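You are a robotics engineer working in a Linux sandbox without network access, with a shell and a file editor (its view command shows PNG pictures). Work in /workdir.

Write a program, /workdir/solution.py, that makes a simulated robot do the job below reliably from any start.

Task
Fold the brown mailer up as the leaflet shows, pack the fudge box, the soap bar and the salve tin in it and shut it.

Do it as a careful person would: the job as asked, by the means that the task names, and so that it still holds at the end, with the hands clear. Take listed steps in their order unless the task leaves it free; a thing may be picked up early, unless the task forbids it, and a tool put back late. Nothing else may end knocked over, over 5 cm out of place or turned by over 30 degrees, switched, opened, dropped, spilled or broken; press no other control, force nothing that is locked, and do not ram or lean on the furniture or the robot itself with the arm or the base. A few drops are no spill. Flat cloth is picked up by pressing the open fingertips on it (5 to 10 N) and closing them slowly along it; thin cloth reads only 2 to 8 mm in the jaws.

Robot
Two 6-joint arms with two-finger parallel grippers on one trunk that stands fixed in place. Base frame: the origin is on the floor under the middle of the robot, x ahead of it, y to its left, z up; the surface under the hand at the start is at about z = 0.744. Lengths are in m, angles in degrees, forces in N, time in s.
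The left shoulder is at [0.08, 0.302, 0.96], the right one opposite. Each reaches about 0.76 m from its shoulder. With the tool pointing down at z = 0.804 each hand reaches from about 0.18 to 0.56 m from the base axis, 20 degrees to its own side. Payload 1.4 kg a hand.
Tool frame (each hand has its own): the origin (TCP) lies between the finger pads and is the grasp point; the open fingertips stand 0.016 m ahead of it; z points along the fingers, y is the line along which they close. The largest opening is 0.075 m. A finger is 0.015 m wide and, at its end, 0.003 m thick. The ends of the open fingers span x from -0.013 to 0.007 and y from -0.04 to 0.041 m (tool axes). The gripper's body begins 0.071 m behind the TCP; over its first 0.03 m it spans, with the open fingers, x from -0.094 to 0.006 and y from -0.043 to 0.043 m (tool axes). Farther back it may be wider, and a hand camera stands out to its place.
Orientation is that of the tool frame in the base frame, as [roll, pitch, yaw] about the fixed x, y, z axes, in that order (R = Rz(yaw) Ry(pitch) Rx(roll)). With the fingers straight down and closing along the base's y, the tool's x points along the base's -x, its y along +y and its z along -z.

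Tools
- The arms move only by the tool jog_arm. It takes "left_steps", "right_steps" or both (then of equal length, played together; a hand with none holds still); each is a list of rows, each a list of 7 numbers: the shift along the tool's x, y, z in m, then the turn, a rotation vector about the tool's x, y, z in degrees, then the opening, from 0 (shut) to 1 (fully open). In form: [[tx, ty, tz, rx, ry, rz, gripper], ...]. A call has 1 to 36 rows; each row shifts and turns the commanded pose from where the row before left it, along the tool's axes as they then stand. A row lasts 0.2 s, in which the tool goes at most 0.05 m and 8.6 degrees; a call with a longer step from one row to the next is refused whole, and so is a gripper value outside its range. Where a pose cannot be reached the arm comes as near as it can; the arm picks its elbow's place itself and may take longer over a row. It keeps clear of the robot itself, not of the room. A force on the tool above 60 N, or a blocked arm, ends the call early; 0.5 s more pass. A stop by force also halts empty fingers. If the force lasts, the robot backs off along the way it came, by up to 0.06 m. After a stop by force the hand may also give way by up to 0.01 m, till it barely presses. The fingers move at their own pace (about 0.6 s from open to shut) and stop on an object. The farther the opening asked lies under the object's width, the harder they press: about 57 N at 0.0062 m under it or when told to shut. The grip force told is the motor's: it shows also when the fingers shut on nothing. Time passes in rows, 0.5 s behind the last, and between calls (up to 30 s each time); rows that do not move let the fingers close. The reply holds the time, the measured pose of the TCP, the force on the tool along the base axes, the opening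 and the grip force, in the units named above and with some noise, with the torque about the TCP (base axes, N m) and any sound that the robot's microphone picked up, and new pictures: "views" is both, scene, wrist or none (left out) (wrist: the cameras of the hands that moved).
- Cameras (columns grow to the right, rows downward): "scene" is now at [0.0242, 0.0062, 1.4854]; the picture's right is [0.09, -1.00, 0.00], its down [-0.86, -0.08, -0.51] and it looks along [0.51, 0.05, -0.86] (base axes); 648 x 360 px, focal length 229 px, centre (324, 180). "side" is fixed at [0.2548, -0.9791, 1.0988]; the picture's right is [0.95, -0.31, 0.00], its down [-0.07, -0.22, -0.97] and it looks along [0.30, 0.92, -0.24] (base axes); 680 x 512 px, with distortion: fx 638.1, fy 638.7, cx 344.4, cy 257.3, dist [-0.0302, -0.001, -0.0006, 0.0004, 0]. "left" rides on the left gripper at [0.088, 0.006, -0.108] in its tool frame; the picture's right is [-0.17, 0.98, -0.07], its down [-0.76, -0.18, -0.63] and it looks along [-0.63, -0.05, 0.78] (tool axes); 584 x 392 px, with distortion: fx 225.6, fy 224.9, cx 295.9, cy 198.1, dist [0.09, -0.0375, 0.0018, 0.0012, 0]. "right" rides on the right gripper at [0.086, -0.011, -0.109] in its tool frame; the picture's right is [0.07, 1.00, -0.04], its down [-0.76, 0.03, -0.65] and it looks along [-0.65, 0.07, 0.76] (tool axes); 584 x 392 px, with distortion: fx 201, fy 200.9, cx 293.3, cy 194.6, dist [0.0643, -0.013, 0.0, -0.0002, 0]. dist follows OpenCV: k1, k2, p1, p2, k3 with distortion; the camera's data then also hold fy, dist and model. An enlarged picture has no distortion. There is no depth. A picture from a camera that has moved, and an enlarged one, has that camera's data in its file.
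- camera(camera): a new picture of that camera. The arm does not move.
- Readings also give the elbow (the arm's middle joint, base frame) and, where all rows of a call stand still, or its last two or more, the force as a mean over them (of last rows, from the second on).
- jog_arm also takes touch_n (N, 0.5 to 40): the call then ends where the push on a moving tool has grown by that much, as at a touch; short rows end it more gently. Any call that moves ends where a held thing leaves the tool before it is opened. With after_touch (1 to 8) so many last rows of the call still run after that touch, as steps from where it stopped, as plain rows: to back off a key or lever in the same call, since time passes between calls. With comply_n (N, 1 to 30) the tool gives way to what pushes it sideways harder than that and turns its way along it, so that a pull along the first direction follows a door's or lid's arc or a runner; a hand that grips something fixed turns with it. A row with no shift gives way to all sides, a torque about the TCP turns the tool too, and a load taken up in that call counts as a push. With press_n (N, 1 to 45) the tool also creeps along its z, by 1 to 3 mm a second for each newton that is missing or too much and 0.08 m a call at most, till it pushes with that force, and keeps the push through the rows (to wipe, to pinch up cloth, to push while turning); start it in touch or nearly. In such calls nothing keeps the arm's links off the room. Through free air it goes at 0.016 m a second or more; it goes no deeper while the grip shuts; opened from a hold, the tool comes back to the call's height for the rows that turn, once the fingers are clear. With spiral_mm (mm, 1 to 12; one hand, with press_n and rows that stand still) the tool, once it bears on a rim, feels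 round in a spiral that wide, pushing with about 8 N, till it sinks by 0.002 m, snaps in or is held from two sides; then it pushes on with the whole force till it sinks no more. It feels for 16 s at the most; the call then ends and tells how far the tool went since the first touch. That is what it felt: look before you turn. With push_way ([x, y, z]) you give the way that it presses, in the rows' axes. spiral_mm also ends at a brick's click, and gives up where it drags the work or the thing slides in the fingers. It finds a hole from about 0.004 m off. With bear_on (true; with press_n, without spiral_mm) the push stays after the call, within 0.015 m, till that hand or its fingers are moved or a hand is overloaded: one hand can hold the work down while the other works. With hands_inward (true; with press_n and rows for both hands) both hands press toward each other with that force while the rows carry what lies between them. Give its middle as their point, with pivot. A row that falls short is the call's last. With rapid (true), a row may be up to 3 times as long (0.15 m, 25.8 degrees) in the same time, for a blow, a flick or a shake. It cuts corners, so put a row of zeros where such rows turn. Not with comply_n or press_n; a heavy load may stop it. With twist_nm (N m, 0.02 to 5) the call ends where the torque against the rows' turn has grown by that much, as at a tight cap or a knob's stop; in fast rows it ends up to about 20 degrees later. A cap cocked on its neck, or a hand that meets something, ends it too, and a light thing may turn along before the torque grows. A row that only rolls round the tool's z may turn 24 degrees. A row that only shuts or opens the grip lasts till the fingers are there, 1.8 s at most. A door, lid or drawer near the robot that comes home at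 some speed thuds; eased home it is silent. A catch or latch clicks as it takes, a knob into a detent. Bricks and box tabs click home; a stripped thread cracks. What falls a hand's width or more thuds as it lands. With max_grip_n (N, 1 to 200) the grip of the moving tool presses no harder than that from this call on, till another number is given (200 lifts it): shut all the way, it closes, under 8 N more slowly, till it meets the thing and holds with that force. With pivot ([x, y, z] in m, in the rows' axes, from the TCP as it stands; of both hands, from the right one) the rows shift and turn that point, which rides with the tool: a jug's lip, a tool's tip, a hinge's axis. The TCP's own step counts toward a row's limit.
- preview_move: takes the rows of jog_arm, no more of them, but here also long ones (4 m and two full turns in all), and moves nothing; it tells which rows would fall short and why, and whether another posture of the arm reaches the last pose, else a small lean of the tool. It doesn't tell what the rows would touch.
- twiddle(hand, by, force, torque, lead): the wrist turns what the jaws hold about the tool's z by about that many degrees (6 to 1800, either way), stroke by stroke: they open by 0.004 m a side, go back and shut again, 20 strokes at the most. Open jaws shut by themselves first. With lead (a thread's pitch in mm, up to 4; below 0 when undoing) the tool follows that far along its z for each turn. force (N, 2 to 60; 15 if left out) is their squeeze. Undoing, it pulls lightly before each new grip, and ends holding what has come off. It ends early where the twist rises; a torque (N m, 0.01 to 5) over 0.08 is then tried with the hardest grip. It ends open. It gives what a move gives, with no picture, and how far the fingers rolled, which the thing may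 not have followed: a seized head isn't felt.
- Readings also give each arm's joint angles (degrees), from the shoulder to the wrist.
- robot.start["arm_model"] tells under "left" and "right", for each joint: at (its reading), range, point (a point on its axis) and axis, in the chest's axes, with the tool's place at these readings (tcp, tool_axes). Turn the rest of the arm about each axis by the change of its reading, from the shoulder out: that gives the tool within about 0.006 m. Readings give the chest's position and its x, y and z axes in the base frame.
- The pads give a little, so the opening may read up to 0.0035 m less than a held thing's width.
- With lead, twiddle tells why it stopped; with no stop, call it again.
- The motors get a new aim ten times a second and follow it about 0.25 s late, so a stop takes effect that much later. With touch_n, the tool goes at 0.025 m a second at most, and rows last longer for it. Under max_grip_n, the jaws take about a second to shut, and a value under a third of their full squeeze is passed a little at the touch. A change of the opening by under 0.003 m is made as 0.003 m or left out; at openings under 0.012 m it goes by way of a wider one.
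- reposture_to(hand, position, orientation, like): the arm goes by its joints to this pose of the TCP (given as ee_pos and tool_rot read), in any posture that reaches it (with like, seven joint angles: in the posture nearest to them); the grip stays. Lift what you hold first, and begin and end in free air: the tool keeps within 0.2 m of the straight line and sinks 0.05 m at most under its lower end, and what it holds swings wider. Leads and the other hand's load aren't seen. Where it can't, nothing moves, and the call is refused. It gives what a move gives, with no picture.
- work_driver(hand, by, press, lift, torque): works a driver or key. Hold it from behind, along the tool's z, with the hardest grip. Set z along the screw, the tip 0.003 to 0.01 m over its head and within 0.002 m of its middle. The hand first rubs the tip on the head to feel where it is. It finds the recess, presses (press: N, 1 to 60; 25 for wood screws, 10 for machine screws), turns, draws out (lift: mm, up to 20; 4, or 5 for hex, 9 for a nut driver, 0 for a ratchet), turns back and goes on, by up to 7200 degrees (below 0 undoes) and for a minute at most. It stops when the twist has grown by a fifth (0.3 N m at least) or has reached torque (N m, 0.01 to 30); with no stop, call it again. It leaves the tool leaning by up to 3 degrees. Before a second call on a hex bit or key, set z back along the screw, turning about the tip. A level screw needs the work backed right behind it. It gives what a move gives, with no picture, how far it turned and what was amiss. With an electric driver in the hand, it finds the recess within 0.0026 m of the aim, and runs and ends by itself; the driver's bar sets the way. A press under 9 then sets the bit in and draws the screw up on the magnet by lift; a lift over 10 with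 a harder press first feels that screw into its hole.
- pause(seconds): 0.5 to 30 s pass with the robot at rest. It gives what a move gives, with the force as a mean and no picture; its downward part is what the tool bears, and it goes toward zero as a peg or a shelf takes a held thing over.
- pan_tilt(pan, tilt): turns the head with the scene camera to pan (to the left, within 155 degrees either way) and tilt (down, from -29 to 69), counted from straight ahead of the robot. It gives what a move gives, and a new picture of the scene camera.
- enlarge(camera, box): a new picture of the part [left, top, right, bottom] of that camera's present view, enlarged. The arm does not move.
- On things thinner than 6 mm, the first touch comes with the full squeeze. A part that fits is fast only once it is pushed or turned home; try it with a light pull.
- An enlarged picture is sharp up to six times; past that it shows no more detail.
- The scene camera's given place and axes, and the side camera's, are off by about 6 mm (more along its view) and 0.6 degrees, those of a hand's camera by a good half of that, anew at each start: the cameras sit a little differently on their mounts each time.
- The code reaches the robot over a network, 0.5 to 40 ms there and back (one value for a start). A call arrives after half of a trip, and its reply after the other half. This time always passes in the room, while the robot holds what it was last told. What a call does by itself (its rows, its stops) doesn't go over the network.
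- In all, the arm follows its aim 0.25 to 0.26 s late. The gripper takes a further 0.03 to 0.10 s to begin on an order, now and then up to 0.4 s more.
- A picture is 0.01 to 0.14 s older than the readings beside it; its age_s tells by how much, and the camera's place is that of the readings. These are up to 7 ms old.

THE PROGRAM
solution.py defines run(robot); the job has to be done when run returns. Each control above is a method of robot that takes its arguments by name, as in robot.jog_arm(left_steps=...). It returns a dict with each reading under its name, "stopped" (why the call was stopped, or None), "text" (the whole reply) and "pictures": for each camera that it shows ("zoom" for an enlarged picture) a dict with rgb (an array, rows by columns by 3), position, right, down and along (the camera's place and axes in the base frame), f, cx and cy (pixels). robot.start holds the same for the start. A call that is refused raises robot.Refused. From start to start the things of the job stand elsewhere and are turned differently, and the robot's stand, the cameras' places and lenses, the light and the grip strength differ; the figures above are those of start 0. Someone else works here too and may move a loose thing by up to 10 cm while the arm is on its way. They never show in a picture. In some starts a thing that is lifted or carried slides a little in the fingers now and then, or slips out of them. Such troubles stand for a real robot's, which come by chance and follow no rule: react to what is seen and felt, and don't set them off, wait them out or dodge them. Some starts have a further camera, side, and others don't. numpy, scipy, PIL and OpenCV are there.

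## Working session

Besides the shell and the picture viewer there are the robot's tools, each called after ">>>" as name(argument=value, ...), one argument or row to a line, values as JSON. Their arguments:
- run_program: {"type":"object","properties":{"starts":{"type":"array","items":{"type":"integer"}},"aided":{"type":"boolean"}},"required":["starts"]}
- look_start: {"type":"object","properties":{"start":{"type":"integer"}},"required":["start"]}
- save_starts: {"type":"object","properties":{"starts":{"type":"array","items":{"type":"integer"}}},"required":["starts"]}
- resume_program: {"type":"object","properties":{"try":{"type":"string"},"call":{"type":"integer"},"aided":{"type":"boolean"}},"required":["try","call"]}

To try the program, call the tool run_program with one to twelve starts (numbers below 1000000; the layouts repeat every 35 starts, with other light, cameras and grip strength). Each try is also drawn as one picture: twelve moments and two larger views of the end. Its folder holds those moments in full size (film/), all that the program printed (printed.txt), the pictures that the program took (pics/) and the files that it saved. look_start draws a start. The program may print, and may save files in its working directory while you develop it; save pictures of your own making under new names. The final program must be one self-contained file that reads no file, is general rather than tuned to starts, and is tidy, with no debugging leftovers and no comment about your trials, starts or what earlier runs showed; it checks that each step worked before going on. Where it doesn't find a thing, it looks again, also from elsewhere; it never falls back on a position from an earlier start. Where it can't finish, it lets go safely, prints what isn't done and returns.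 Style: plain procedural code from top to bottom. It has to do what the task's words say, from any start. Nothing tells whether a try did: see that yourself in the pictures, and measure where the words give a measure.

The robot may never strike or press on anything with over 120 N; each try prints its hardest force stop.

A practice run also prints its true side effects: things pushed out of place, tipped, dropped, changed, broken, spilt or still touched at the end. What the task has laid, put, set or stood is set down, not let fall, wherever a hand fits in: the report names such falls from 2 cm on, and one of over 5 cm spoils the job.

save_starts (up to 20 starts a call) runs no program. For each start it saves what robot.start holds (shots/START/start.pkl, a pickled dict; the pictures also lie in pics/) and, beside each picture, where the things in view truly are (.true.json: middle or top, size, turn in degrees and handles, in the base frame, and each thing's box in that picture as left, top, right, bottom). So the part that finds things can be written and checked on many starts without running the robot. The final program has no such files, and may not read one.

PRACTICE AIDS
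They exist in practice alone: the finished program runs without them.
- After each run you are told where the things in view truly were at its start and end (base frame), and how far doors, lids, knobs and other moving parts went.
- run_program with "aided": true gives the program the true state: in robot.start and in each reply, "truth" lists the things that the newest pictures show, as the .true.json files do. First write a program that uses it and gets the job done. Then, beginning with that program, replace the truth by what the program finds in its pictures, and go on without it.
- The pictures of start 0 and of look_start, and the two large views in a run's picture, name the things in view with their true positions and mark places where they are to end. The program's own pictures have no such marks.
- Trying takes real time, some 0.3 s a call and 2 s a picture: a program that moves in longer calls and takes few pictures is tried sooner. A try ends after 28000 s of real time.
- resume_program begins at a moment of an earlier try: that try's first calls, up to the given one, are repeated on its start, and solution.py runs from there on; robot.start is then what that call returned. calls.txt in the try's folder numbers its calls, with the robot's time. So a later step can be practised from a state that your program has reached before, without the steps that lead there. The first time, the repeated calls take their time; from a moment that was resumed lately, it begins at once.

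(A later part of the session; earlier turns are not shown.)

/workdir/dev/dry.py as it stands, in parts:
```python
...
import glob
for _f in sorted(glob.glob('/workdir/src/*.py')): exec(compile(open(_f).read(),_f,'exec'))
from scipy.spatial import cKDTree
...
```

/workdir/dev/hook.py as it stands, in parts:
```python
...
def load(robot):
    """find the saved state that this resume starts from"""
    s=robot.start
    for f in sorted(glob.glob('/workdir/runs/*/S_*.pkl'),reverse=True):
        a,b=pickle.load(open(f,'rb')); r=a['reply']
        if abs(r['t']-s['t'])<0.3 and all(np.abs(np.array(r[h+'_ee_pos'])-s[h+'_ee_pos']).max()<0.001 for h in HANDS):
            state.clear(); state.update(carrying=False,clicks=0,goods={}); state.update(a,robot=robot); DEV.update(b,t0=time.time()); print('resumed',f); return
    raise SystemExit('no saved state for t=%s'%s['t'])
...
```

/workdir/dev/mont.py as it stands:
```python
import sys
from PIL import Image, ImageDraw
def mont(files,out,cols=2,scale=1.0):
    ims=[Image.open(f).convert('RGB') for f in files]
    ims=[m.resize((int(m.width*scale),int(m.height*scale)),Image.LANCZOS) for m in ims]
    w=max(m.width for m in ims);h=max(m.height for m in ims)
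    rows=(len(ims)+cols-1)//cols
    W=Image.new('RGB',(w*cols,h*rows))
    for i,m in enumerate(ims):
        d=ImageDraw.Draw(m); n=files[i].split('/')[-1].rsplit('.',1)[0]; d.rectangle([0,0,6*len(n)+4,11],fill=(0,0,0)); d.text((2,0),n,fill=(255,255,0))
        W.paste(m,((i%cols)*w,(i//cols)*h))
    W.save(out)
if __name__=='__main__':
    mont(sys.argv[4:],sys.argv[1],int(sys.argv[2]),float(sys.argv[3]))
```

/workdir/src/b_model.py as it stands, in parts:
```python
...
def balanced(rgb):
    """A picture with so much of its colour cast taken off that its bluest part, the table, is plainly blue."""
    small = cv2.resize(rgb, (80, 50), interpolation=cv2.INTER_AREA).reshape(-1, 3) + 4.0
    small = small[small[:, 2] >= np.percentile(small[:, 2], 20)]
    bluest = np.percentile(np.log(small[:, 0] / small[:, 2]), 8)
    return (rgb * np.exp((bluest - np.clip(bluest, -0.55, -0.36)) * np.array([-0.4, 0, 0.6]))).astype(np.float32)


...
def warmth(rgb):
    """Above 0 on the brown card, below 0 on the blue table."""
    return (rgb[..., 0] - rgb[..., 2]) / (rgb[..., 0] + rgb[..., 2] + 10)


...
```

```bash
cd /workdir && cat src/c_items.py src/d_lay.py; cat dev/vs.py; cat dev/L.sh; cat dev/v.sh
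```

```text
# ---------------------------------------------------------------- finding the goods

CELL = 0.005
TALL = 0.02
GOODS = {   # usual length and width; hue, greenness and lightness as in tint_doubt(), and how much these vary
    'fudge box': {'size': (0.09, 0.042), 'tint': (0.45, 0.0, 0.95), 'spread': (0.22, 0.06, 0.3)},
    'soap bar': {'size': (0.07, 0.045), 'tint': (0.5, 0.22, 0.55), 'spread': (0.2, 0.09, 0.3)},
    'salve tin': {'size': (0.052, 0.052), 'tint': (1.6, 0.25, 0.7), 'spread': (0.6, 0.2, 0.35)},
}


def disc(radius, hole=0):
    far = np.hypot(*np.mgrid[-radius:radius + 1, -radius:radius + 1])
    return ((far <= radius) & (far >= hole)).astype(np.uint8)


def averaged(image, stencil):
    return cv2.filter2D(image.astype(np.float32), -1, stencil / stencil.sum())


def bluish(rgb):
    return (warmth(rgb) < -0.025) & (rgb[..., 2] - rgb[..., 0] > 6)


def tints(rgb, table):
    """Red over blue against the table's, green over both, and lightness against the table's."""
    own, relative = np.log(rgb + 4), np.log((rgb + 4) / (table + 4))
    return np.stack([relative @ (1, 0, -1), own @ (-0.6, 1, -0.4), relative[..., 1]], -1)


def tint_doubt(name, rgb, table):
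    return (((tints(rgb, table) - GOODS[name]['tint']) / GOODS[name]['spread']) ** 2).sum(-1)


def item_corners(name, place, size):
    angles = np.arange(0, 360, 20)
    ring = np.c_[cos(angles), sin(angles)] if name == 'salve tin' else np.array([(1, 1), (-1, 1), (-1, -1), (1, -1)])
    return carry(place, [(*corner, z) for corner in ring * size / 2 for z in (0, -0.8 * TALL)])


def fit_item(name, picture, camera, rough):
    """The pose of an item's top and its size, from its outline against the table, and the doubt about them."""
    camera, angles, middle = inverse(rough) @ camera, np.arange(0, 360, 5), np.zeros(3)
    lens = camera[:3, 3]
    blur = max(0.001, 0.5 * np.linalg.norm(lens) / picture['f'])
    for _ in range(3):
        rays = middle + np.c_[cos(angles), sin(angles), 0 * angles][:, None] * np.arange(0, 0.08, 0.0007)[:, None]
        rgb = colours_at(picture, pixels(picture, camera, rays))
        if not bluish(rgb[:, 75:]).any():
            return {'doubt': np.inf}
        table, colour = np.median(rgb[:, 75:][bluish(rgb[:, 75:])], 0), rgb[:, :20].mean((0, 1))
        limits = np.clip(tints(colour, table) * (0.5, 0, 0.65), (0.15, 9, 0.33), (0.6, 9, 9))
        bare = averaged((tints(rgb, table) < limits).all(-1) | (rgb[..., 1] < 0.3 * table[1]), np.ones((1, 9))) > 0.5
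        rim = rays[np.arange(len(rays)), bare.argmax(1)][bare.any(1) & ~bare[:, 0]]
        if len(rim) < 30:
            return {'doubt': np.inf}
        middle = (np.percentile(rim, 8, 0) + np.percentile(rim, 92, 0)) / 2

    def shape(v):
        return nudge([v[0], v[1], 0, 0, 0, v[2]]), np.array(GOODS[name]['size']) * (1 + np.clip(v[3], -0.3, 0.3))

    def outside(v, points):
        corners = item_corners(name, *shape(v))
        flat = (lens + (corners - lens) * lens[2] / (lens[2] - corners[:, 2:]))[:, :2]
        hull = flat[cv2.convexHull(flat.astype(np.float32), returnPoints=False).ravel()]
        outward = unit((np.roll(hull, -1, 0) - hull) @ [[0, -1], [1, 0]])
        return (points[..., :2] @ outward.T - (hull * outward).sum(1)).max(-1)

    def misses(v):
        return np.r_[outside(v, rim) / blur - 0.4, 20 * v[3]]

    fit = min((least_squares(misses, (*middle[:2], yaw, 0), loss='cauchy', x_scale=(0.01, 0.01, 0.3, 0.1), ftol=1e-3,
                             max_nfev=30) for yaw in (0, 0.8, 1.6, 2.4)), key=lambda fit: fit.cost)
    goes_on = np.abs(np.log((rgb[np.abs(outside(fit.x, rays) - 0.008) < 0.003] + 4) / (colour + 4))).max(1) < 0.22
    return {'name': name, 'pose': rough @ shape(fit.x)[0], 'size': shape(fit.x)[1],
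            'doubt': tint_doubt(name, colour, table) + (len(angles) - (np.abs(fit.fun) < 2).sum()) / 4
            + (fit.x[3] / 0.1) ** 2 + 60 * goes_on.sum() / (len(goes_on) + 1)}


def see_item(name, picture, camera, region, enlarge=False):
    """Try the places in a region that have an item's colour and the table round them; None if it is at none."""
    grid = table_grid(CELL) + TALL * Z
    rgb = colours_at(picture, pixels(picture, camera, grid))
    weight = bluish(rgb)[..., None] + np.full(3, 0.001)
    table = averaged(rgb * weight, disc(20, 10)) / averaged(weight, disc(20, 10))
    bare = bluish(rgb) & (tints(rgb, table) < (0.25, 9, 0.45)).all(-1)
    ringed = averaged(bare, disc(14, 10))
    doubt = tint_doubt(name, averaged(rgb, disc(3)), table) + 40 * averaged(bare, disc(4))
    doubt = np.where(region & (ringed > 0.3), doubt + 30 * np.maximum(0.8 - ringed, 0) ** 2, np.inf)
    best = {'doubt': 13}
    for _ in range(6):
        if doubt.min() > 20 or best['doubt'] < 5:
            break
        spot = grid[np.unravel_index(doubt.argmin(), doubt.shape)]
        doubt[np.linalg.norm(grid - spot, axis=2) < 0.04] = np.inf
        view = close_up(spot, 0.11) if enlarge else (picture, camera)
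        fit = min((fit_item(kind, *view, pose(spot)) for kind in GOODS), key=lambda fit: fit['doubt'])
        if fit['doubt'] < best['doubt'] and fit['name'] == name:
            best = fit
    return best if 'pose' in best else None


def distance_to(point):
    return np.linalg.norm(table_grid(CELL)[..., :2] - point[:2], axis=2)


def look_up(chart, points):
    """The values of a chart of the table at points."""
    cells = np.clip(np.round((np.asarray(points)[..., :2] + (0, 0.9)) / CELL).astype(int), 0, np.array(state[chart].shape) - 1)
    return state[chart][cells[..., 0], cells[..., 1]]


def chart_table():
    """Chart how far inside the table's edge each place lies, and how far from the leaflet and the wall."""
    picture, camera = scene_picture()
    grid = table_grid(CELL)
    rgb = cv2.blur(colours_at(picture, pixels(picture, camera, grid)), (3, 3))
    blank = np.any([within(name, carry(inverse(state['mailer']), grid), 0.012) for name in PANELS], 0)
    usual = np.median(rgb[(distance_to(on(0, 60, 0)) < 0.3) & bluish(rgb)], 0)
    blue = ((warmth(rgb) < 0.45 * warmth(usual)) & (rgb[..., 2] > 0.3 * usual[2])).astype(np.uint8)
    _, parts, sizes, _ = cv2.connectedComponentsWithStats(cv2.morphologyEx(blue, cv2.MORPH_OPEN, disc(4)))
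    blue = ((parts > 0) & (sizes[parts, cv2.CC_STAT_AREA] > 1500)).astype(np.uint8)
    top = cv2.fillConvexPoly(0 * blue, cv2.convexHull(cv2.findNonZero(blue)), 1)
    blocked = ((blue == 0) & ~blank & (top.cumsum(0) > 16)).astype(np.uint8)
    parts = cv2.connectedComponents(cv2.morphologyEx(blocked, cv2.MORPH_OPEN, disc(3)))[1]
    blocked = (parts > 0) & np.isin(parts, parts[-1])
    state.update(inside=CELL * cv2.distanceTransform(top, cv2.DIST_L2, 5),
                 room=CELL * cv2.distanceTransform((~blocked).astype(np.uint8), cv2.DIST_L2, 5))


def find_item(name):
    """Look for an item with the scene camera, and if it isn't seen, with the hands' cameras."""
    region = cv2.dilate(state['inside'], disc(14)) > 0
    park()
    item = see_item(name, *scene_picture(), region, enlarge=True)
    for hand, x, y in [(hand, x, y) for hand in HANDS for x, y in ((0.33, 0.45), (0.33, 0.2), (0.48, 0.3))]:
        if item is None:
            T = tool_at((x, SIDE[hand] * y, state['table'] + 0.2), axes((2.5 * (x - 0.33), 0, -1), x=-X))
            move({hand: swing(hand, T, state['table'] + 0.18)}, speed=0.35, spin=80, wait=0.4, views='wrist')
            item = see_item(name, *hand_camera(hand), region & (state['room'] > 0))
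            park()
    require(item is not None, f'the {name} cannot be found')
    state['goods'][name] = item


# ---------------------------------------------------------------- laying the blank square before the robot

def on(x, y, z):
    """A place on the mailer, in mm, as a point in the room."""
    return carry(state['mailer'], mm(x, y, z))


def raised(T, height):
    return pose(mm(0, 0, height)) @ T


def aside(hand, T):
    """A tool pose, moved out to the hand's own side of the work and turned as the arm turns."""
    tip, foot = carry(T, TIP), (0.06, 0.3 * SIDE[hand], 0)
    out = np.array([np.clip(tip[0], 0.35, 0.42), SIDE[hand] * max(0.28, SIDE[hand] * tip[1]), tip[2]])
    return tool_at(out, turn(Z, heading(out - foot) - heading(tip - foot)) @ T[:3, :3])


def travel(targets, floor=110, gap=None):
    """Take hands to their poses. They turn beside the work, so many mm over the table, and come in from there."""
    paths = {}
    for hand, T in targets.items():
        start = aside(hand, state[hand]['aim']['pose'])
        paths[hand] = [stop(start)] + swing(hand, aside(hand, T), state['table'] + floor / 1000, gap, start) + [stop(T)]
    move(paths, speed=0.35, spin=80)


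def stand_by(*hands):
    """Hands wait beside the work, out of the scene camera's view of it."""
    move({hand: [stop(aside(hand, state[hand]['aim']['pose']))] for hand in hands}, speed=0.35)


def lift_off(*hands):
    """Hands stop pressing, where they have got to, and rise."""
    move({hand: [stop(tool_pose(hand)), stop(raised(tool_pose(hand), 95))] for hand in hands}, speed=0.12)


def can_go(hand, T, margin=6):
    """Whether the arm gets to a tool pose, and the hand keeps off the leaflet there, which leans back."""
    corners = carry(T, HAND_CORNERS)
    corners[:, 0] -= 0.3 * (corners[:, 2] - state['table'])
    return look_up('room', corners).min() > 0.012 and leeway(hand, T) > margin


def grip_pose(place, pitch, roll=0):
    """The tool pose that grips an item across its width, the fingers pitched toward its x."""
    R = place[:3, :3] @ turn(X, roll) @ axes((sin(pitch), 0, -cos(pitch)), x=-X)
    return tool_at(carry(place, mm(0, 0, -6.5)), R, TIP - mm(0, 0, 8))


def choose_grip(name, place, pitches):
    """The best hand, turn of the item's pose, pitch and roll for gripping it there; None if it is out of reach."""
    others = [item_corners(other, item['pose'], item['size']) for other, item in state['goods'].items() if other != name]
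    turns = range(0, 360, 20) if name == 'salve tin' else (0, 180, 12, -12, 168, 192)
    hand, options = 'left' if place[1, 3] > 0 else 'right', []
    for yaw, pitch, roll in [(yaw, pitch, roll) for yaw in turns for pitch in pitches for roll in (0, 10, -10)]:
        T = grip_pose(place @ pose(axes=turn(Z, yaw)), pitch, roll)
        if can_go(hand, T, 5) and can_go(hand, raised(T, 60), 5):
            fingers = carry(T, mm(*[(x, y, z) for y in (-42, 42) for x, z in ((4, -5), (-3, 16), (-25, 0))]))
            crowded = sum(cv2.pointPolygonTest(cv2.convexHull(np.float32(corners[:, :2])), tuple(point[:2]), True) > -0.004
                          for corners in others for point in fingers)
            askew = (roll != 0) + (name != 'salve tin' and yaw % 180 != 0)
            options.append((20 * crowded + 25 * askew + abs(pitch - 15) / 4 - min(leeway(hand, T), 30), yaw, pitch, roll))
    return (hand, *min(options)[1:]) if options else None


def fly(hand, T, gap=None, **options):
    """Take a hand over the table to a pose beside the mailer."""
    return move({hand: swing(hand, T, state['table'] + 0.055, gap)}, speed=0.25, spin=70, **options)


def pick_up(name, pitches):
    """Grip an item and raise it. Returns the hand, the item's pose and the grip's; None if that didn't work."""
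    for _ in range(4):
        place = state['goods'][name]['pose']
        choice = choose_grip(name, place, pitches)
        if choice is None:
            return None
        hand, yaw, pitch, roll = choice
        place = place @ pose(axes=turn(Z, yaw))
        fly(hand, raised(grip_pose(place, pitch, roll), 55), 75, wait=0.6, views='wrist')
        item = see_item(name, *hand_camera(hand), distance_to(place[:, 3]) < 0.15)
        if item is None:
            return None
        state['goods'][name] = item
        turned = wrap(2 * heading(place[:3, :3].T @ item['pose'][:3, 0])) / 2 * (name != 'salve tin')
        if np.linalg.norm(offset(place, item['pose'])[0]) < 0.02 and abs(turned) < 12:
            break
    else:
        return None
    place = pose(item['pose'][:3, 3], turn(Z, turned + wrap(2 * yaw) / 2 * (name != 'salve tin')) @ place[:3, :3])
    grip = grip_pose(place, pitch, roll)
    move({hand: [stop(raised(grip, 40), min(75, 1000 * item['size'][1] + 22)), stop(raised(grip, 8)), stop(grip)]}, speed=0.1)
    move({hand: [stop(grip, 0)]}, wait=1.4, max_grip_n=10)
    width = opening(hand)
    state['carrying'] = abs(width - item['size'][1]) < 0.008
    if state['carrying'] and move({hand: [stop(raised(grip, 10)), stop(raised(grip, 40))]}, speed=0.08):
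        if abs(opening(hand) - width) < 0.003:
            item['size'] = item['size'] * (width + 0.001) / item['size'][1]
            return hand, place, grip
    open_and_rise(hand, 75)
    return None


def open_and_rise(hand, gap, height=60):
    state['carrying'] = False
    T = state[hand]['aim']['pose']
    move({hand: [stop(T, gap)] * 4 + [stop(raised(T, 10)), stop(raised(T, height))]}, speed=0.12, max_grip_n=200)


def set_down(hand, T, height=60):
    """Lower what the hand carries till it stands, and let go. False if it slipped out before."""
    held = move({hand: [stop(raised(T, up)) for up in (14, 8, 4, 1, -2)]}, speed=0.1)
    open_and_rise(hand, 1000 * opening(hand) + 9, height)
    return held


HUB = np.array([0.396, 0.036])     # where the middle of the blank lies while it is turned
ANY_PITCH, PACKING_PITCH = (0, 15, 32, 45), (32,)


def elbow_room(points):
    """How far the middle of an item lies from where it would be in the way of the folding."""
    behind_tuck = carry(wall_place(), mm(10, 325, 0))[:2]
    return np.minimum(np.linalg.norm(points[..., :2] - HUB, axis=-1) - 0.33,
                      np.linalg.norm(points[..., :2] - behind_tuck, axis=-1) - 0.115)


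def free_places(name, side):
    """Poses on the table, near ones first, where an item is out of the way and easy to take again."""
    grid = table_grid(CELL) + TALL * Z
    needs = [state['inside'] - 0.075, state['room'] - 0.06, side * grid[..., 1] - 0.1]
    needs += [distance_to(item['pose'][:, 3]) - 0.115 for other, item in state['goods'].items() if other != name]
    wishes = [2 * elbow_room(grid), elbow_room(grid) - 0.04, state['room'] - 0.12, distance_to(on(0, 60, 0)) - 0.32,
              grid[..., 0] - 0.3, 0.56 - grid[..., 0]]
    cost = distance_to(state['goods'][name]['pose'][:, 3]) - 200 * np.minimum(needs, 0).sum(0) - 8 * np.minimum(wishes, 0).sum(0)
    spots = grid[::3, ::3].reshape(-1, 3)[cost[::3, ::3].argsort(None)[:12]]
    return [pose(spot, turn(Z, yaw)) for spot in spots for yaw in (0, 20, -20, 40, -40, 60, -60, 90, -90)]


def put_aside(name):
    """Move an item to where it is out of the way and can be gripped as the packing needs."""
    taken = pick_up(name, ANY_PITCH)
    if taken is not None:
        hand, place, grip = taken
        for spot in free_places(name, SIDE[hand]) + [pose(place[:3, 3])]:
            goal = spot @ pose(axes=place[:3, :3])
            T = goal @ inverse(place) @ grip
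            if can_go(hand, T) and can_go(hand, raised(T, 60)) and any(
                    can_go(hand, grip_pose(goal @ pose(axes=turn(Z, yaw)), PACKING_PITCH[0]), 15) for yaw in (0, 180)):
                break
        if fly(hand, raised(T, 40)):
            set_down(hand, T)
        else:
            open_and_rise(hand, 75)
    find_item(name)


def clear_table():
    """Find the goods, and move those aside that lie where the mailer is folded."""
    for name in GOODS:
        find_item(name)
    for name in sorted(GOODS, key=lambda name: -abs(state['goods'][name]['pose'][1, 3])):
        for _ in range(4):
            if elbow_room(state['goods'][name]['pose'][:3, 3]) < 0:
                put_aside(name)


MIDDLE = mm(0, 60, 0)      # the flat blank's centre of friction
SPREAD = 0.141             # how far from there the friction acts, in the mean


def edge_pushes():
    """Pushes on the blank's straight edges: the fingertip's place, the edge's outward direction, the push's way."""
    roomy = ~np.any([within(name, EDGE_POINTS + 0.016 * EDGE_OUTWARD, 0.012) for name in PANELS], 0)
    straight = np.all([np.any([within(name, EDGE_POINTS + s * np.cross(Z, EDGE_OUTWARD), 0.002) for name in PANELS], 0)
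                       for s in (-0.013, 0.013)], 0)
    return [((EDGE_POINTS[i] + 0.004 * EDGE_OUTWARD[i]) * (1, 1, 0), EDGE_OUTWARD[i], turn(Z, slant) @ -EDGE_OUTWARD[i])
            for i in np.flatnonzero(roomy & straight)[::2] for slant in (-18, 0, 18)]


def pushed(point, push, far):
    """How the blank moves, in its own frame, when a fingertip pushes a point of it so far."""
    rate = np.cross(point - MIDDLE, push)[2] / SPREAD ** 2 + 1e-6
    pivot = MIDDLE + np.cross(Z, push) / rate
    return about(pivot, Z, np.degrees(np.sign(rate) * far / np.linalg.norm(point - pivot)))


def glides(hand, T, ahead):
    """Whether fingertips that bear on the table slide that way, and don't dig in as the soft joints give."""
    frames = links(hand, true_angles(hand, T))
    up, drag = (torques(hand, frames, carry(frames[-1], TIP), force) for force in (Z, ahead))
    return (up * (up - 2.6 * drag) / STIFFNESS).sum() > 0


def pushing_poses(track):
    """A hand and its tool poses that take the shut fingertips along a track on the table; None if none does."""
    for hand in sorted(HANDS, key=lambda hand: -SIDE[hand] * track[:, 1].mean()):
        outs = (track - (0.06, 0.3 * SIDE[hand], 0)) * (1, 1, 0)
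        for roll, least in ((85, 5), (45, 0), (0, 0), (85, -15), (45, -12), (105, 50)):
            tilts = np.clip(250 * (np.linalg.norm(outs, axis=1) + 0.044 * cos(roll) - 0.47), least, 55)
            poses = [tool_at(point, axes(out * sin(tilt) - Z * cos(tilt), x=-out) @ turn(Z, -SIDE[hand] * roll))
                     for point, out, tilt in zip(track, unit(outs), tilts)]
            if (SIDE[hand] * track[:, 1] > -0.03).all() and all(
                    glides(hand, T, ahead) and can_go(hand, T, 8) and can_go(hand, raised(T, 60), 8)
                    for T, ahead in zip(poses, unit(np.gradient(track, axis=0)))):
                return hand, poses
    return None


def plan_push(goal):
    """The push that brings the blank nearest to a pose, as a hand and its tool poses; None if none helps."""
    def cost(place):
        far = np.linalg.norm(carry(place, MIDDLE) - carry(goal, MIDDLE))
        return np.hypot(far + 5 * far ** 2, 0.005 * wrap(heading(place[:, 0]) - heading(goal[:, 0]))) + 5 * far ** 2

    def safety(place):
        outline = carry(place, EDGE_POINTS[::3])
        return min(look_up('room', outline).min() - 0.025, look_up('inside', carry(place, MIDDLE)) - 0.08,
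                   outline[:, 0].min() - 0.15, 0)

    start = state['mailer']
    options = [(cost(start @ pushed(point, push, far)) + 0.1 * far, point, outward, push, far)
               for point, outward, push in edge_pushes() for far in (0.012, 0.022, 0.035, 0.05, 0.07, 0.1, 0.13, 0.17, 0.21)]
    for after, point, outward, push, far in sorted(options, key=lambda option: option[0]):
        if after > cost(start):
            break
        places = [start @ pushed(point, push, u) for u in np.linspace(0, far, 2 + int(far / 0.03))]
        track = np.array([carry(start, point + 0.012 * outward)] + [carry(place, point) for place in places])
        apart = min(np.linalg.norm(track - item['pose'][:3, 3], axis=1).min() for item in state['goods'].values())
        if apart > 0.08 and look_up('inside', track).min() > 0.015 and min(map(safety, places)) > safety(start) - 0.004:
            found = pushing_poses(track)
            if found is not None:
                state['expected'] = places[-1]
                return found
    return None


def push_blank(hand, poses):
    """Shut fingertips land on the table beside the blank and slide along their poses, unless they stick."""
    ways = unit(np.gradient([carry(T, TIP) for T in poses], axis=0))
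    path = [stop(raised(T, -1), force=1.1 * ahead - 1.2 * Z) for T, ahead in zip(poses, ways)]
    travel({hand: raised(poses[0], 55)}, floor=55, gap=0)
    move({hand: [stop(raised(poses[0], up)) for up in (14, 6, 1, -3, -5)] + path[1:3]}, speed=0.1)
    for i in range(3, len(path), 2):
        if np.linalg.norm(lag(hand)) < 0.018:
            move({hand: path[i:i + 2]}, speed=0.1)
    back = pose(-0.005 * ways[-1]) @ tool_pose(hand)
    move({hand: [stop(back, force=-Z), stop(raised(back, 5)), stop(raised(back, 70))]}, speed=0.15)
    stand_by(hand)


def wall_place():
    """Where the mailer lies while its front and back walls are folded: side on, a flap toward each hand."""
    return pose((*HUB, state['table']), turn(Z, -14)) @ pose(-MIDDLE)


def box_place(x=0.41, yaw=-90):
    """Where the mailer stands from then on: its front toward the robot."""
    return pose((x, 0, state['table']), turn(Z, yaw))


def astray(goal):
    """How far the mailer is from a pose, where 1 is a centimetre or three degrees."""
    shift, spin = np.linalg.norm(offset(state['mailer'] @ pose(MIDDLE), goal @ pose(MIDDLE)), axis=1)
    return max(shift / 0.01, np.degrees(spin) / 3)


def lay_square():
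    """Push the flat blank, stroke by stroke, to where its front and back walls are folded."""
    for stroke in range(30):
        locate_blank()
        plan = plan_push(wall_place()) if astray(wall_place()) > 1 + stroke / 30 else None
        if plan is None:
            break
        push_blank(*plan)
    require(astray(wall_place()) < 2.5, 'the flat mailer cannot be laid square')
import sys,pickle,glob,cv2,numpy as np
fs=sorted(glob.glob('/workdir/runs/%s/V_*.pkl'%sys.argv[1])); idx=eval(sys.argv[2]); ims=[]
for i in idx:
    d=pickle.load(open(fs[i],'rb')); im=d['pic']['rgb'].copy(); im=im[:,60:-60].copy(); cv2.putText(im,f"{i} {fs[i].split('/')[-1]}",(2,14),0,0.5,(255,255,0)); ims.append(im)
while len(ims)%3: ims.append(ims[0]*0)
print(len(fs),d['pic']['rgb'].shape,d['pic']['f'])
cv2.imwrite('/workdir/pics/m.png',np.vstack([np.hstack(ims[i:i+3]) for i in range(0,len(ims),3)])[...,::-1])
#!/bin/bash
# L.sh run [from] [to]
sed -n "/${2:-.}/,/${3:-NEVER}/p" /workdir/runs/$1/log.txt | sed 's/ cheat: moved//; s/ [a-z]*=-\?0\b//g; s/ real=.*//' | cut -c1-${4:-190}
#!/bin/bash
# v.sh cols scale [grep] [sed range] [run]
R=${5:-$(ls -d /workdir/runs/* | tail -1)}
rm -f /workdir/pics/m.png
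python3 /workdir/dev/mont.py /workdir/pics/m.png $1 $2 $(ls $R/pics/*.png | grep -v /000_ | grep -E "${3:-.}" | sed -n "${4:-p}")
```

```bash
cd /workdir && ls runs/*/V_*.pkl | wc -l; ls runs/*/V_*.pkl | sed 's#runs/##' | tr '\n' ' '; cat solution.py; df -h /workdir | tail -1
```

```text
122
094_start28/V_321_flat.pkl 094_start28/V_344_front.pkl 094_start28/V_372_back.pkl 096_start28/V_152_flat.pkl 096_start28/V_175_front.pkl 096_start28/V_204_back.pkl 096_start5/V_145_flat.pkl 096_start5/V_167_front.pkl 096_start5/V_196_back.pkl 098_start28/V_156_flat.pkl 098_start28/V_178_front.pkl 098_start28/V_221_back.pkl 098_start28/V_231_B.pkl 098_start28/V_239_held.pkl 098_start5/V_177_flat.pkl 098_start5/V_199_front.pkl 100_start14/V_116_s_laid.pkl 100_start14/V_140_fold_front_wall.pkl 100_start14/V_153_fold_back_wall.pkl 100_start14/V_163_fold_back_wall.pkl 100_start14/V_168_fold_back_wall.pkl 100_start14/V_178_fold_back_wall.pkl 100_start14/V_189_fold_back_wall.pkl 100_start14/V_200_shift_mailer.pkl 100_start14/V_208_hold_front.pkl 100_start14/V_225_s_ears.pkl 100_start14/V_232_s_ears.pkl 100_start14/V_239_hold_front.pkl 100_start14/V_255_s_ears.pkl 100_start14/V_261_s_ears.pkl 100_start14/V_299_sidew.pkl 100_start14/V_307_hold_front.pkl 100_start14/V_344_sidew.pkl 100_start14/V_352_hold_front.pkl 100_start14/V_373_s_wings.pkl 100_start14/V_380_hold_front.pkl 100_start14/V_401_s_wings.pkl 100_start14/V_415_s_bent.pkl 100_start14/V_440_s_shut.pkl 101_start22/V_123_s_laid.pkl 101_start22/V_155_fold_front_wall.pkl 101_start22/V_168_fold_back_wall.pkl 101_start22/V_179_fold_back_wall.pkl 101_start22/V_184_fold_back_wall.pkl 101_start22/V_194_shift_mailer.pkl 101_start22/V_205_fold_back_wall.pkl 101_start22/V_216_fold_back_wall.pkl 101_start22/V_226_shift_mailer.pkl 101_start22/V_239_fold_back_wall.pkl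 101_start22/V_249_shift_mailer.pkl 101_start22/V_262_fold_back_wall.pkl 101_start22/V_272_shift_mailer.pkl 101_start22/V_285_fold_back_wall.pkl 101_start22/V_295_shift_mailer.pkl 101_start22/V_308_fold_back_wall.pkl 101_start27/V_109_s_laid.pkl 101_start27/V_133_fold_front_wall.pkl 101_start27/V_146_fold_back_wall.pkl 101_start27/V_157_fold_back_wall.pkl 101_start27/V_168_fold_back_wall.pkl 101_start27/V_179_shift_mailer.pkl 101_start27/V_187_hold_front.pkl 101_start27/V_203_s_ears.pkl 101_start27/V_210_s_ears.pkl 101_start27/V_217_hold_front.pkl 101_start27/V_233_s_ears.pkl 101_start27/V_239_s_ears.pkl 101_start28/V_153_s_laid.pkl 101_start28/V_177_fold_front_wall.pkl 101_start28/V_190_fold_back_wall.pkl 101_start28/V_201_fold_back_wall.pkl 101_start28/V_212_fold_back_wall.pkl 101_start28/V_223_shift_mailer.pkl 101_start28/V_231_hold_front.pkl 101_start28/V_247_s_ears.pkl 101_start28/V_254_s_ears.pkl 101_start28/V_261_hold_front.pkl 101_start28/V_277_s_ears.pkl 101_start28/V_283_s_ears.pkl 101_start5/V_173_s_laid.pkl 101_start5/V_197_fold_front_wall.pkl 101_start5/V_210_fold_back_wall.pkl 101_start5/V_221_fold_back_wall.pkl 101_start5/V_232_fold_back_wall.pkl 101_start5/V_243_shift_mailer.pkl 101_start5/V_251_hold_front.pkl 102_start22/V_156_fold_front_wall.pkl 102_start22/V_169_fold_back_wall.pkl 102_start22/V_188_fold_back_wall.pkl 102_start22/V_207_fold_back_wall.pkl 102_start22/V_218_shift_mailer.pkl 102_start22/V_226_slide.pkl 102_start22/V_236_s_ears.pkl 102_start22/V_246_s_ears.pkl 102_start22/V_253_s_ears.pkl 102_start22/V_260_slide.pkl 102_start22/V_270_s_ears.pkl 102_start22/V_280_s_ears.pkl 102_start22/V_286_s_ears.pkl 103_start22/V_169_fold_back_wall.pkl 103_start22/V_192_fold_back_wall.pkl 104_start22/V_169_fold_back_wall.pkl 105_start22/V_169_fold_back_wall.pkl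 105_start22/V_209_fold_back_wall.pkl 105_start22/V_220_shift_mailer.pkl 105_start22/V_228_slide.pkl 105_start22/V_238_s_ears.pkl 105_start22/V_248_s_ears.pkl 105_start22/V_255_s_ears.pkl 105_start22/V_262_slide.pkl 105_start22/V_272_s_ears.pkl 105_start22/V_282_s_ears.pkl 105_start22/V_288_s_ears.pkl 105_start22/V_331_sidew.pkl 105_start22/V_339_slide.pkl 105_start22/V_376_sidew.pkl 105_start22/V_384_slide.pkl 105_start22/V_405_s_wings.pkl 105_start22/V_412_slide.pkl 105_start22/V_433_s_wings.pkl 105_start22/V_447_s_bent.pkl 105_start22/V_472_s_shut.pkl exec(open('/workdir/dev/hook.py').read())
def run(robot):
    globals()['where']=lambda *a,**k:None
    flow(robot,'back')
/dev/vda        252G  4.5G   77G   6% /
```

```bash
cd /workdir && python3 dev/vs.py 105_start22 "[0,1,2,4,5,9,11,13,17]"
```

```text
20 (360, 648, 3) 660.9
```

View /workdir/pics/m.png

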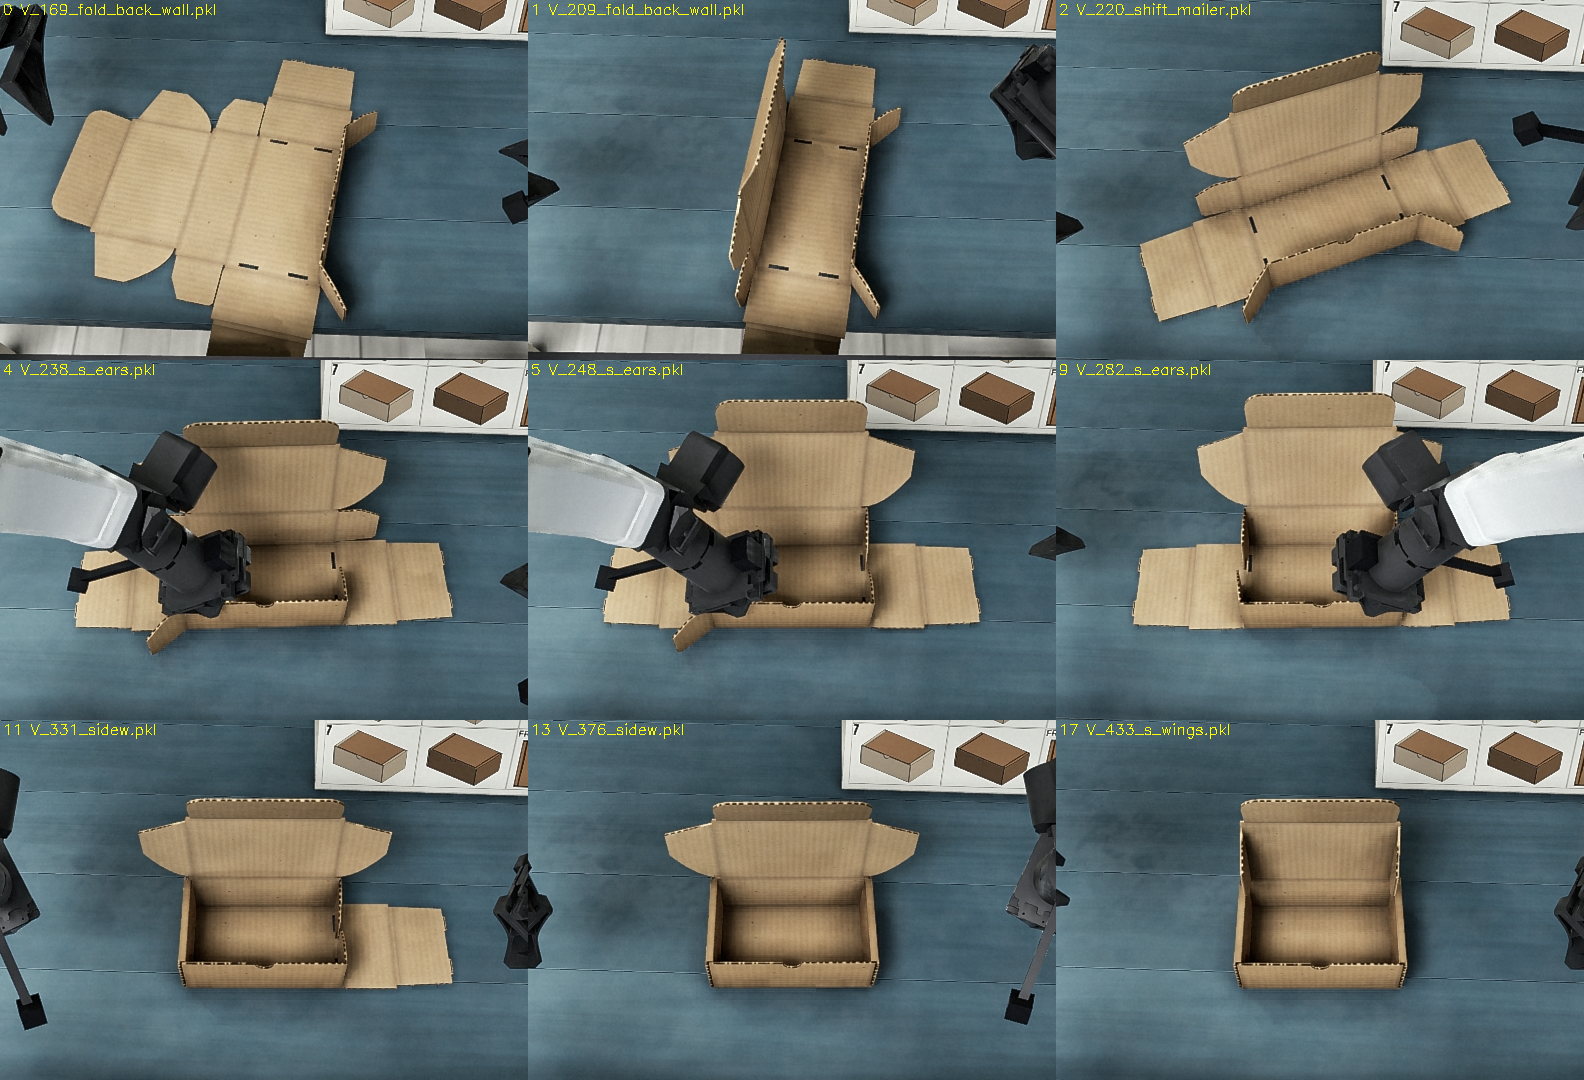

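```bash
cd /workdir && cat > dev/o1.py <<'E'
import glob,pickle,cv2,numpy as np
for f in sorted(glob.glob('/workdir/src/*.py')): exec(open(f).read())
fs=['100_start14/V_255_s_ears','101_start27/V_233_s_ears','101_start28/V_277_s_ears','101_start5/V_251_hold_front','100_start14/V_415_s_bent']
rows=[]
for f in fs:
    d=pickle.load(open('runs/'+f+'.pkl','rb')); rgb=d['pic']['rgb']; b=balanced(rgb)
    w=warmth(cv2.GaussianBlur(b,(0,0),0.8))
    g=np.log(b[...,0]+12); e=np.abs(cv2.GaussianBlur(g,(0,0),0.7)-cv2.GaussianBlur(g,(0,0),2.0)); e=cv2.GaussianBlur(e,(0,0),1.5)
    row=[rgb,cv2.applyColorMap(np.clip(128+w*400,0,255).astype(np.uint8),cv2.COLORMAP_JET)[...,::-1],np.repeat(np.clip(e*1000,0,255).astype(np.uint8)[...,None],3,2)]
    rows.append(np.hstack([r[10:310,100:560] for r in row]))
cv2.imwrite('pics/m.png',np.vstack(rows)[...,::-1])
E
python3 dev/o1.py
```

```text
(no output)
```

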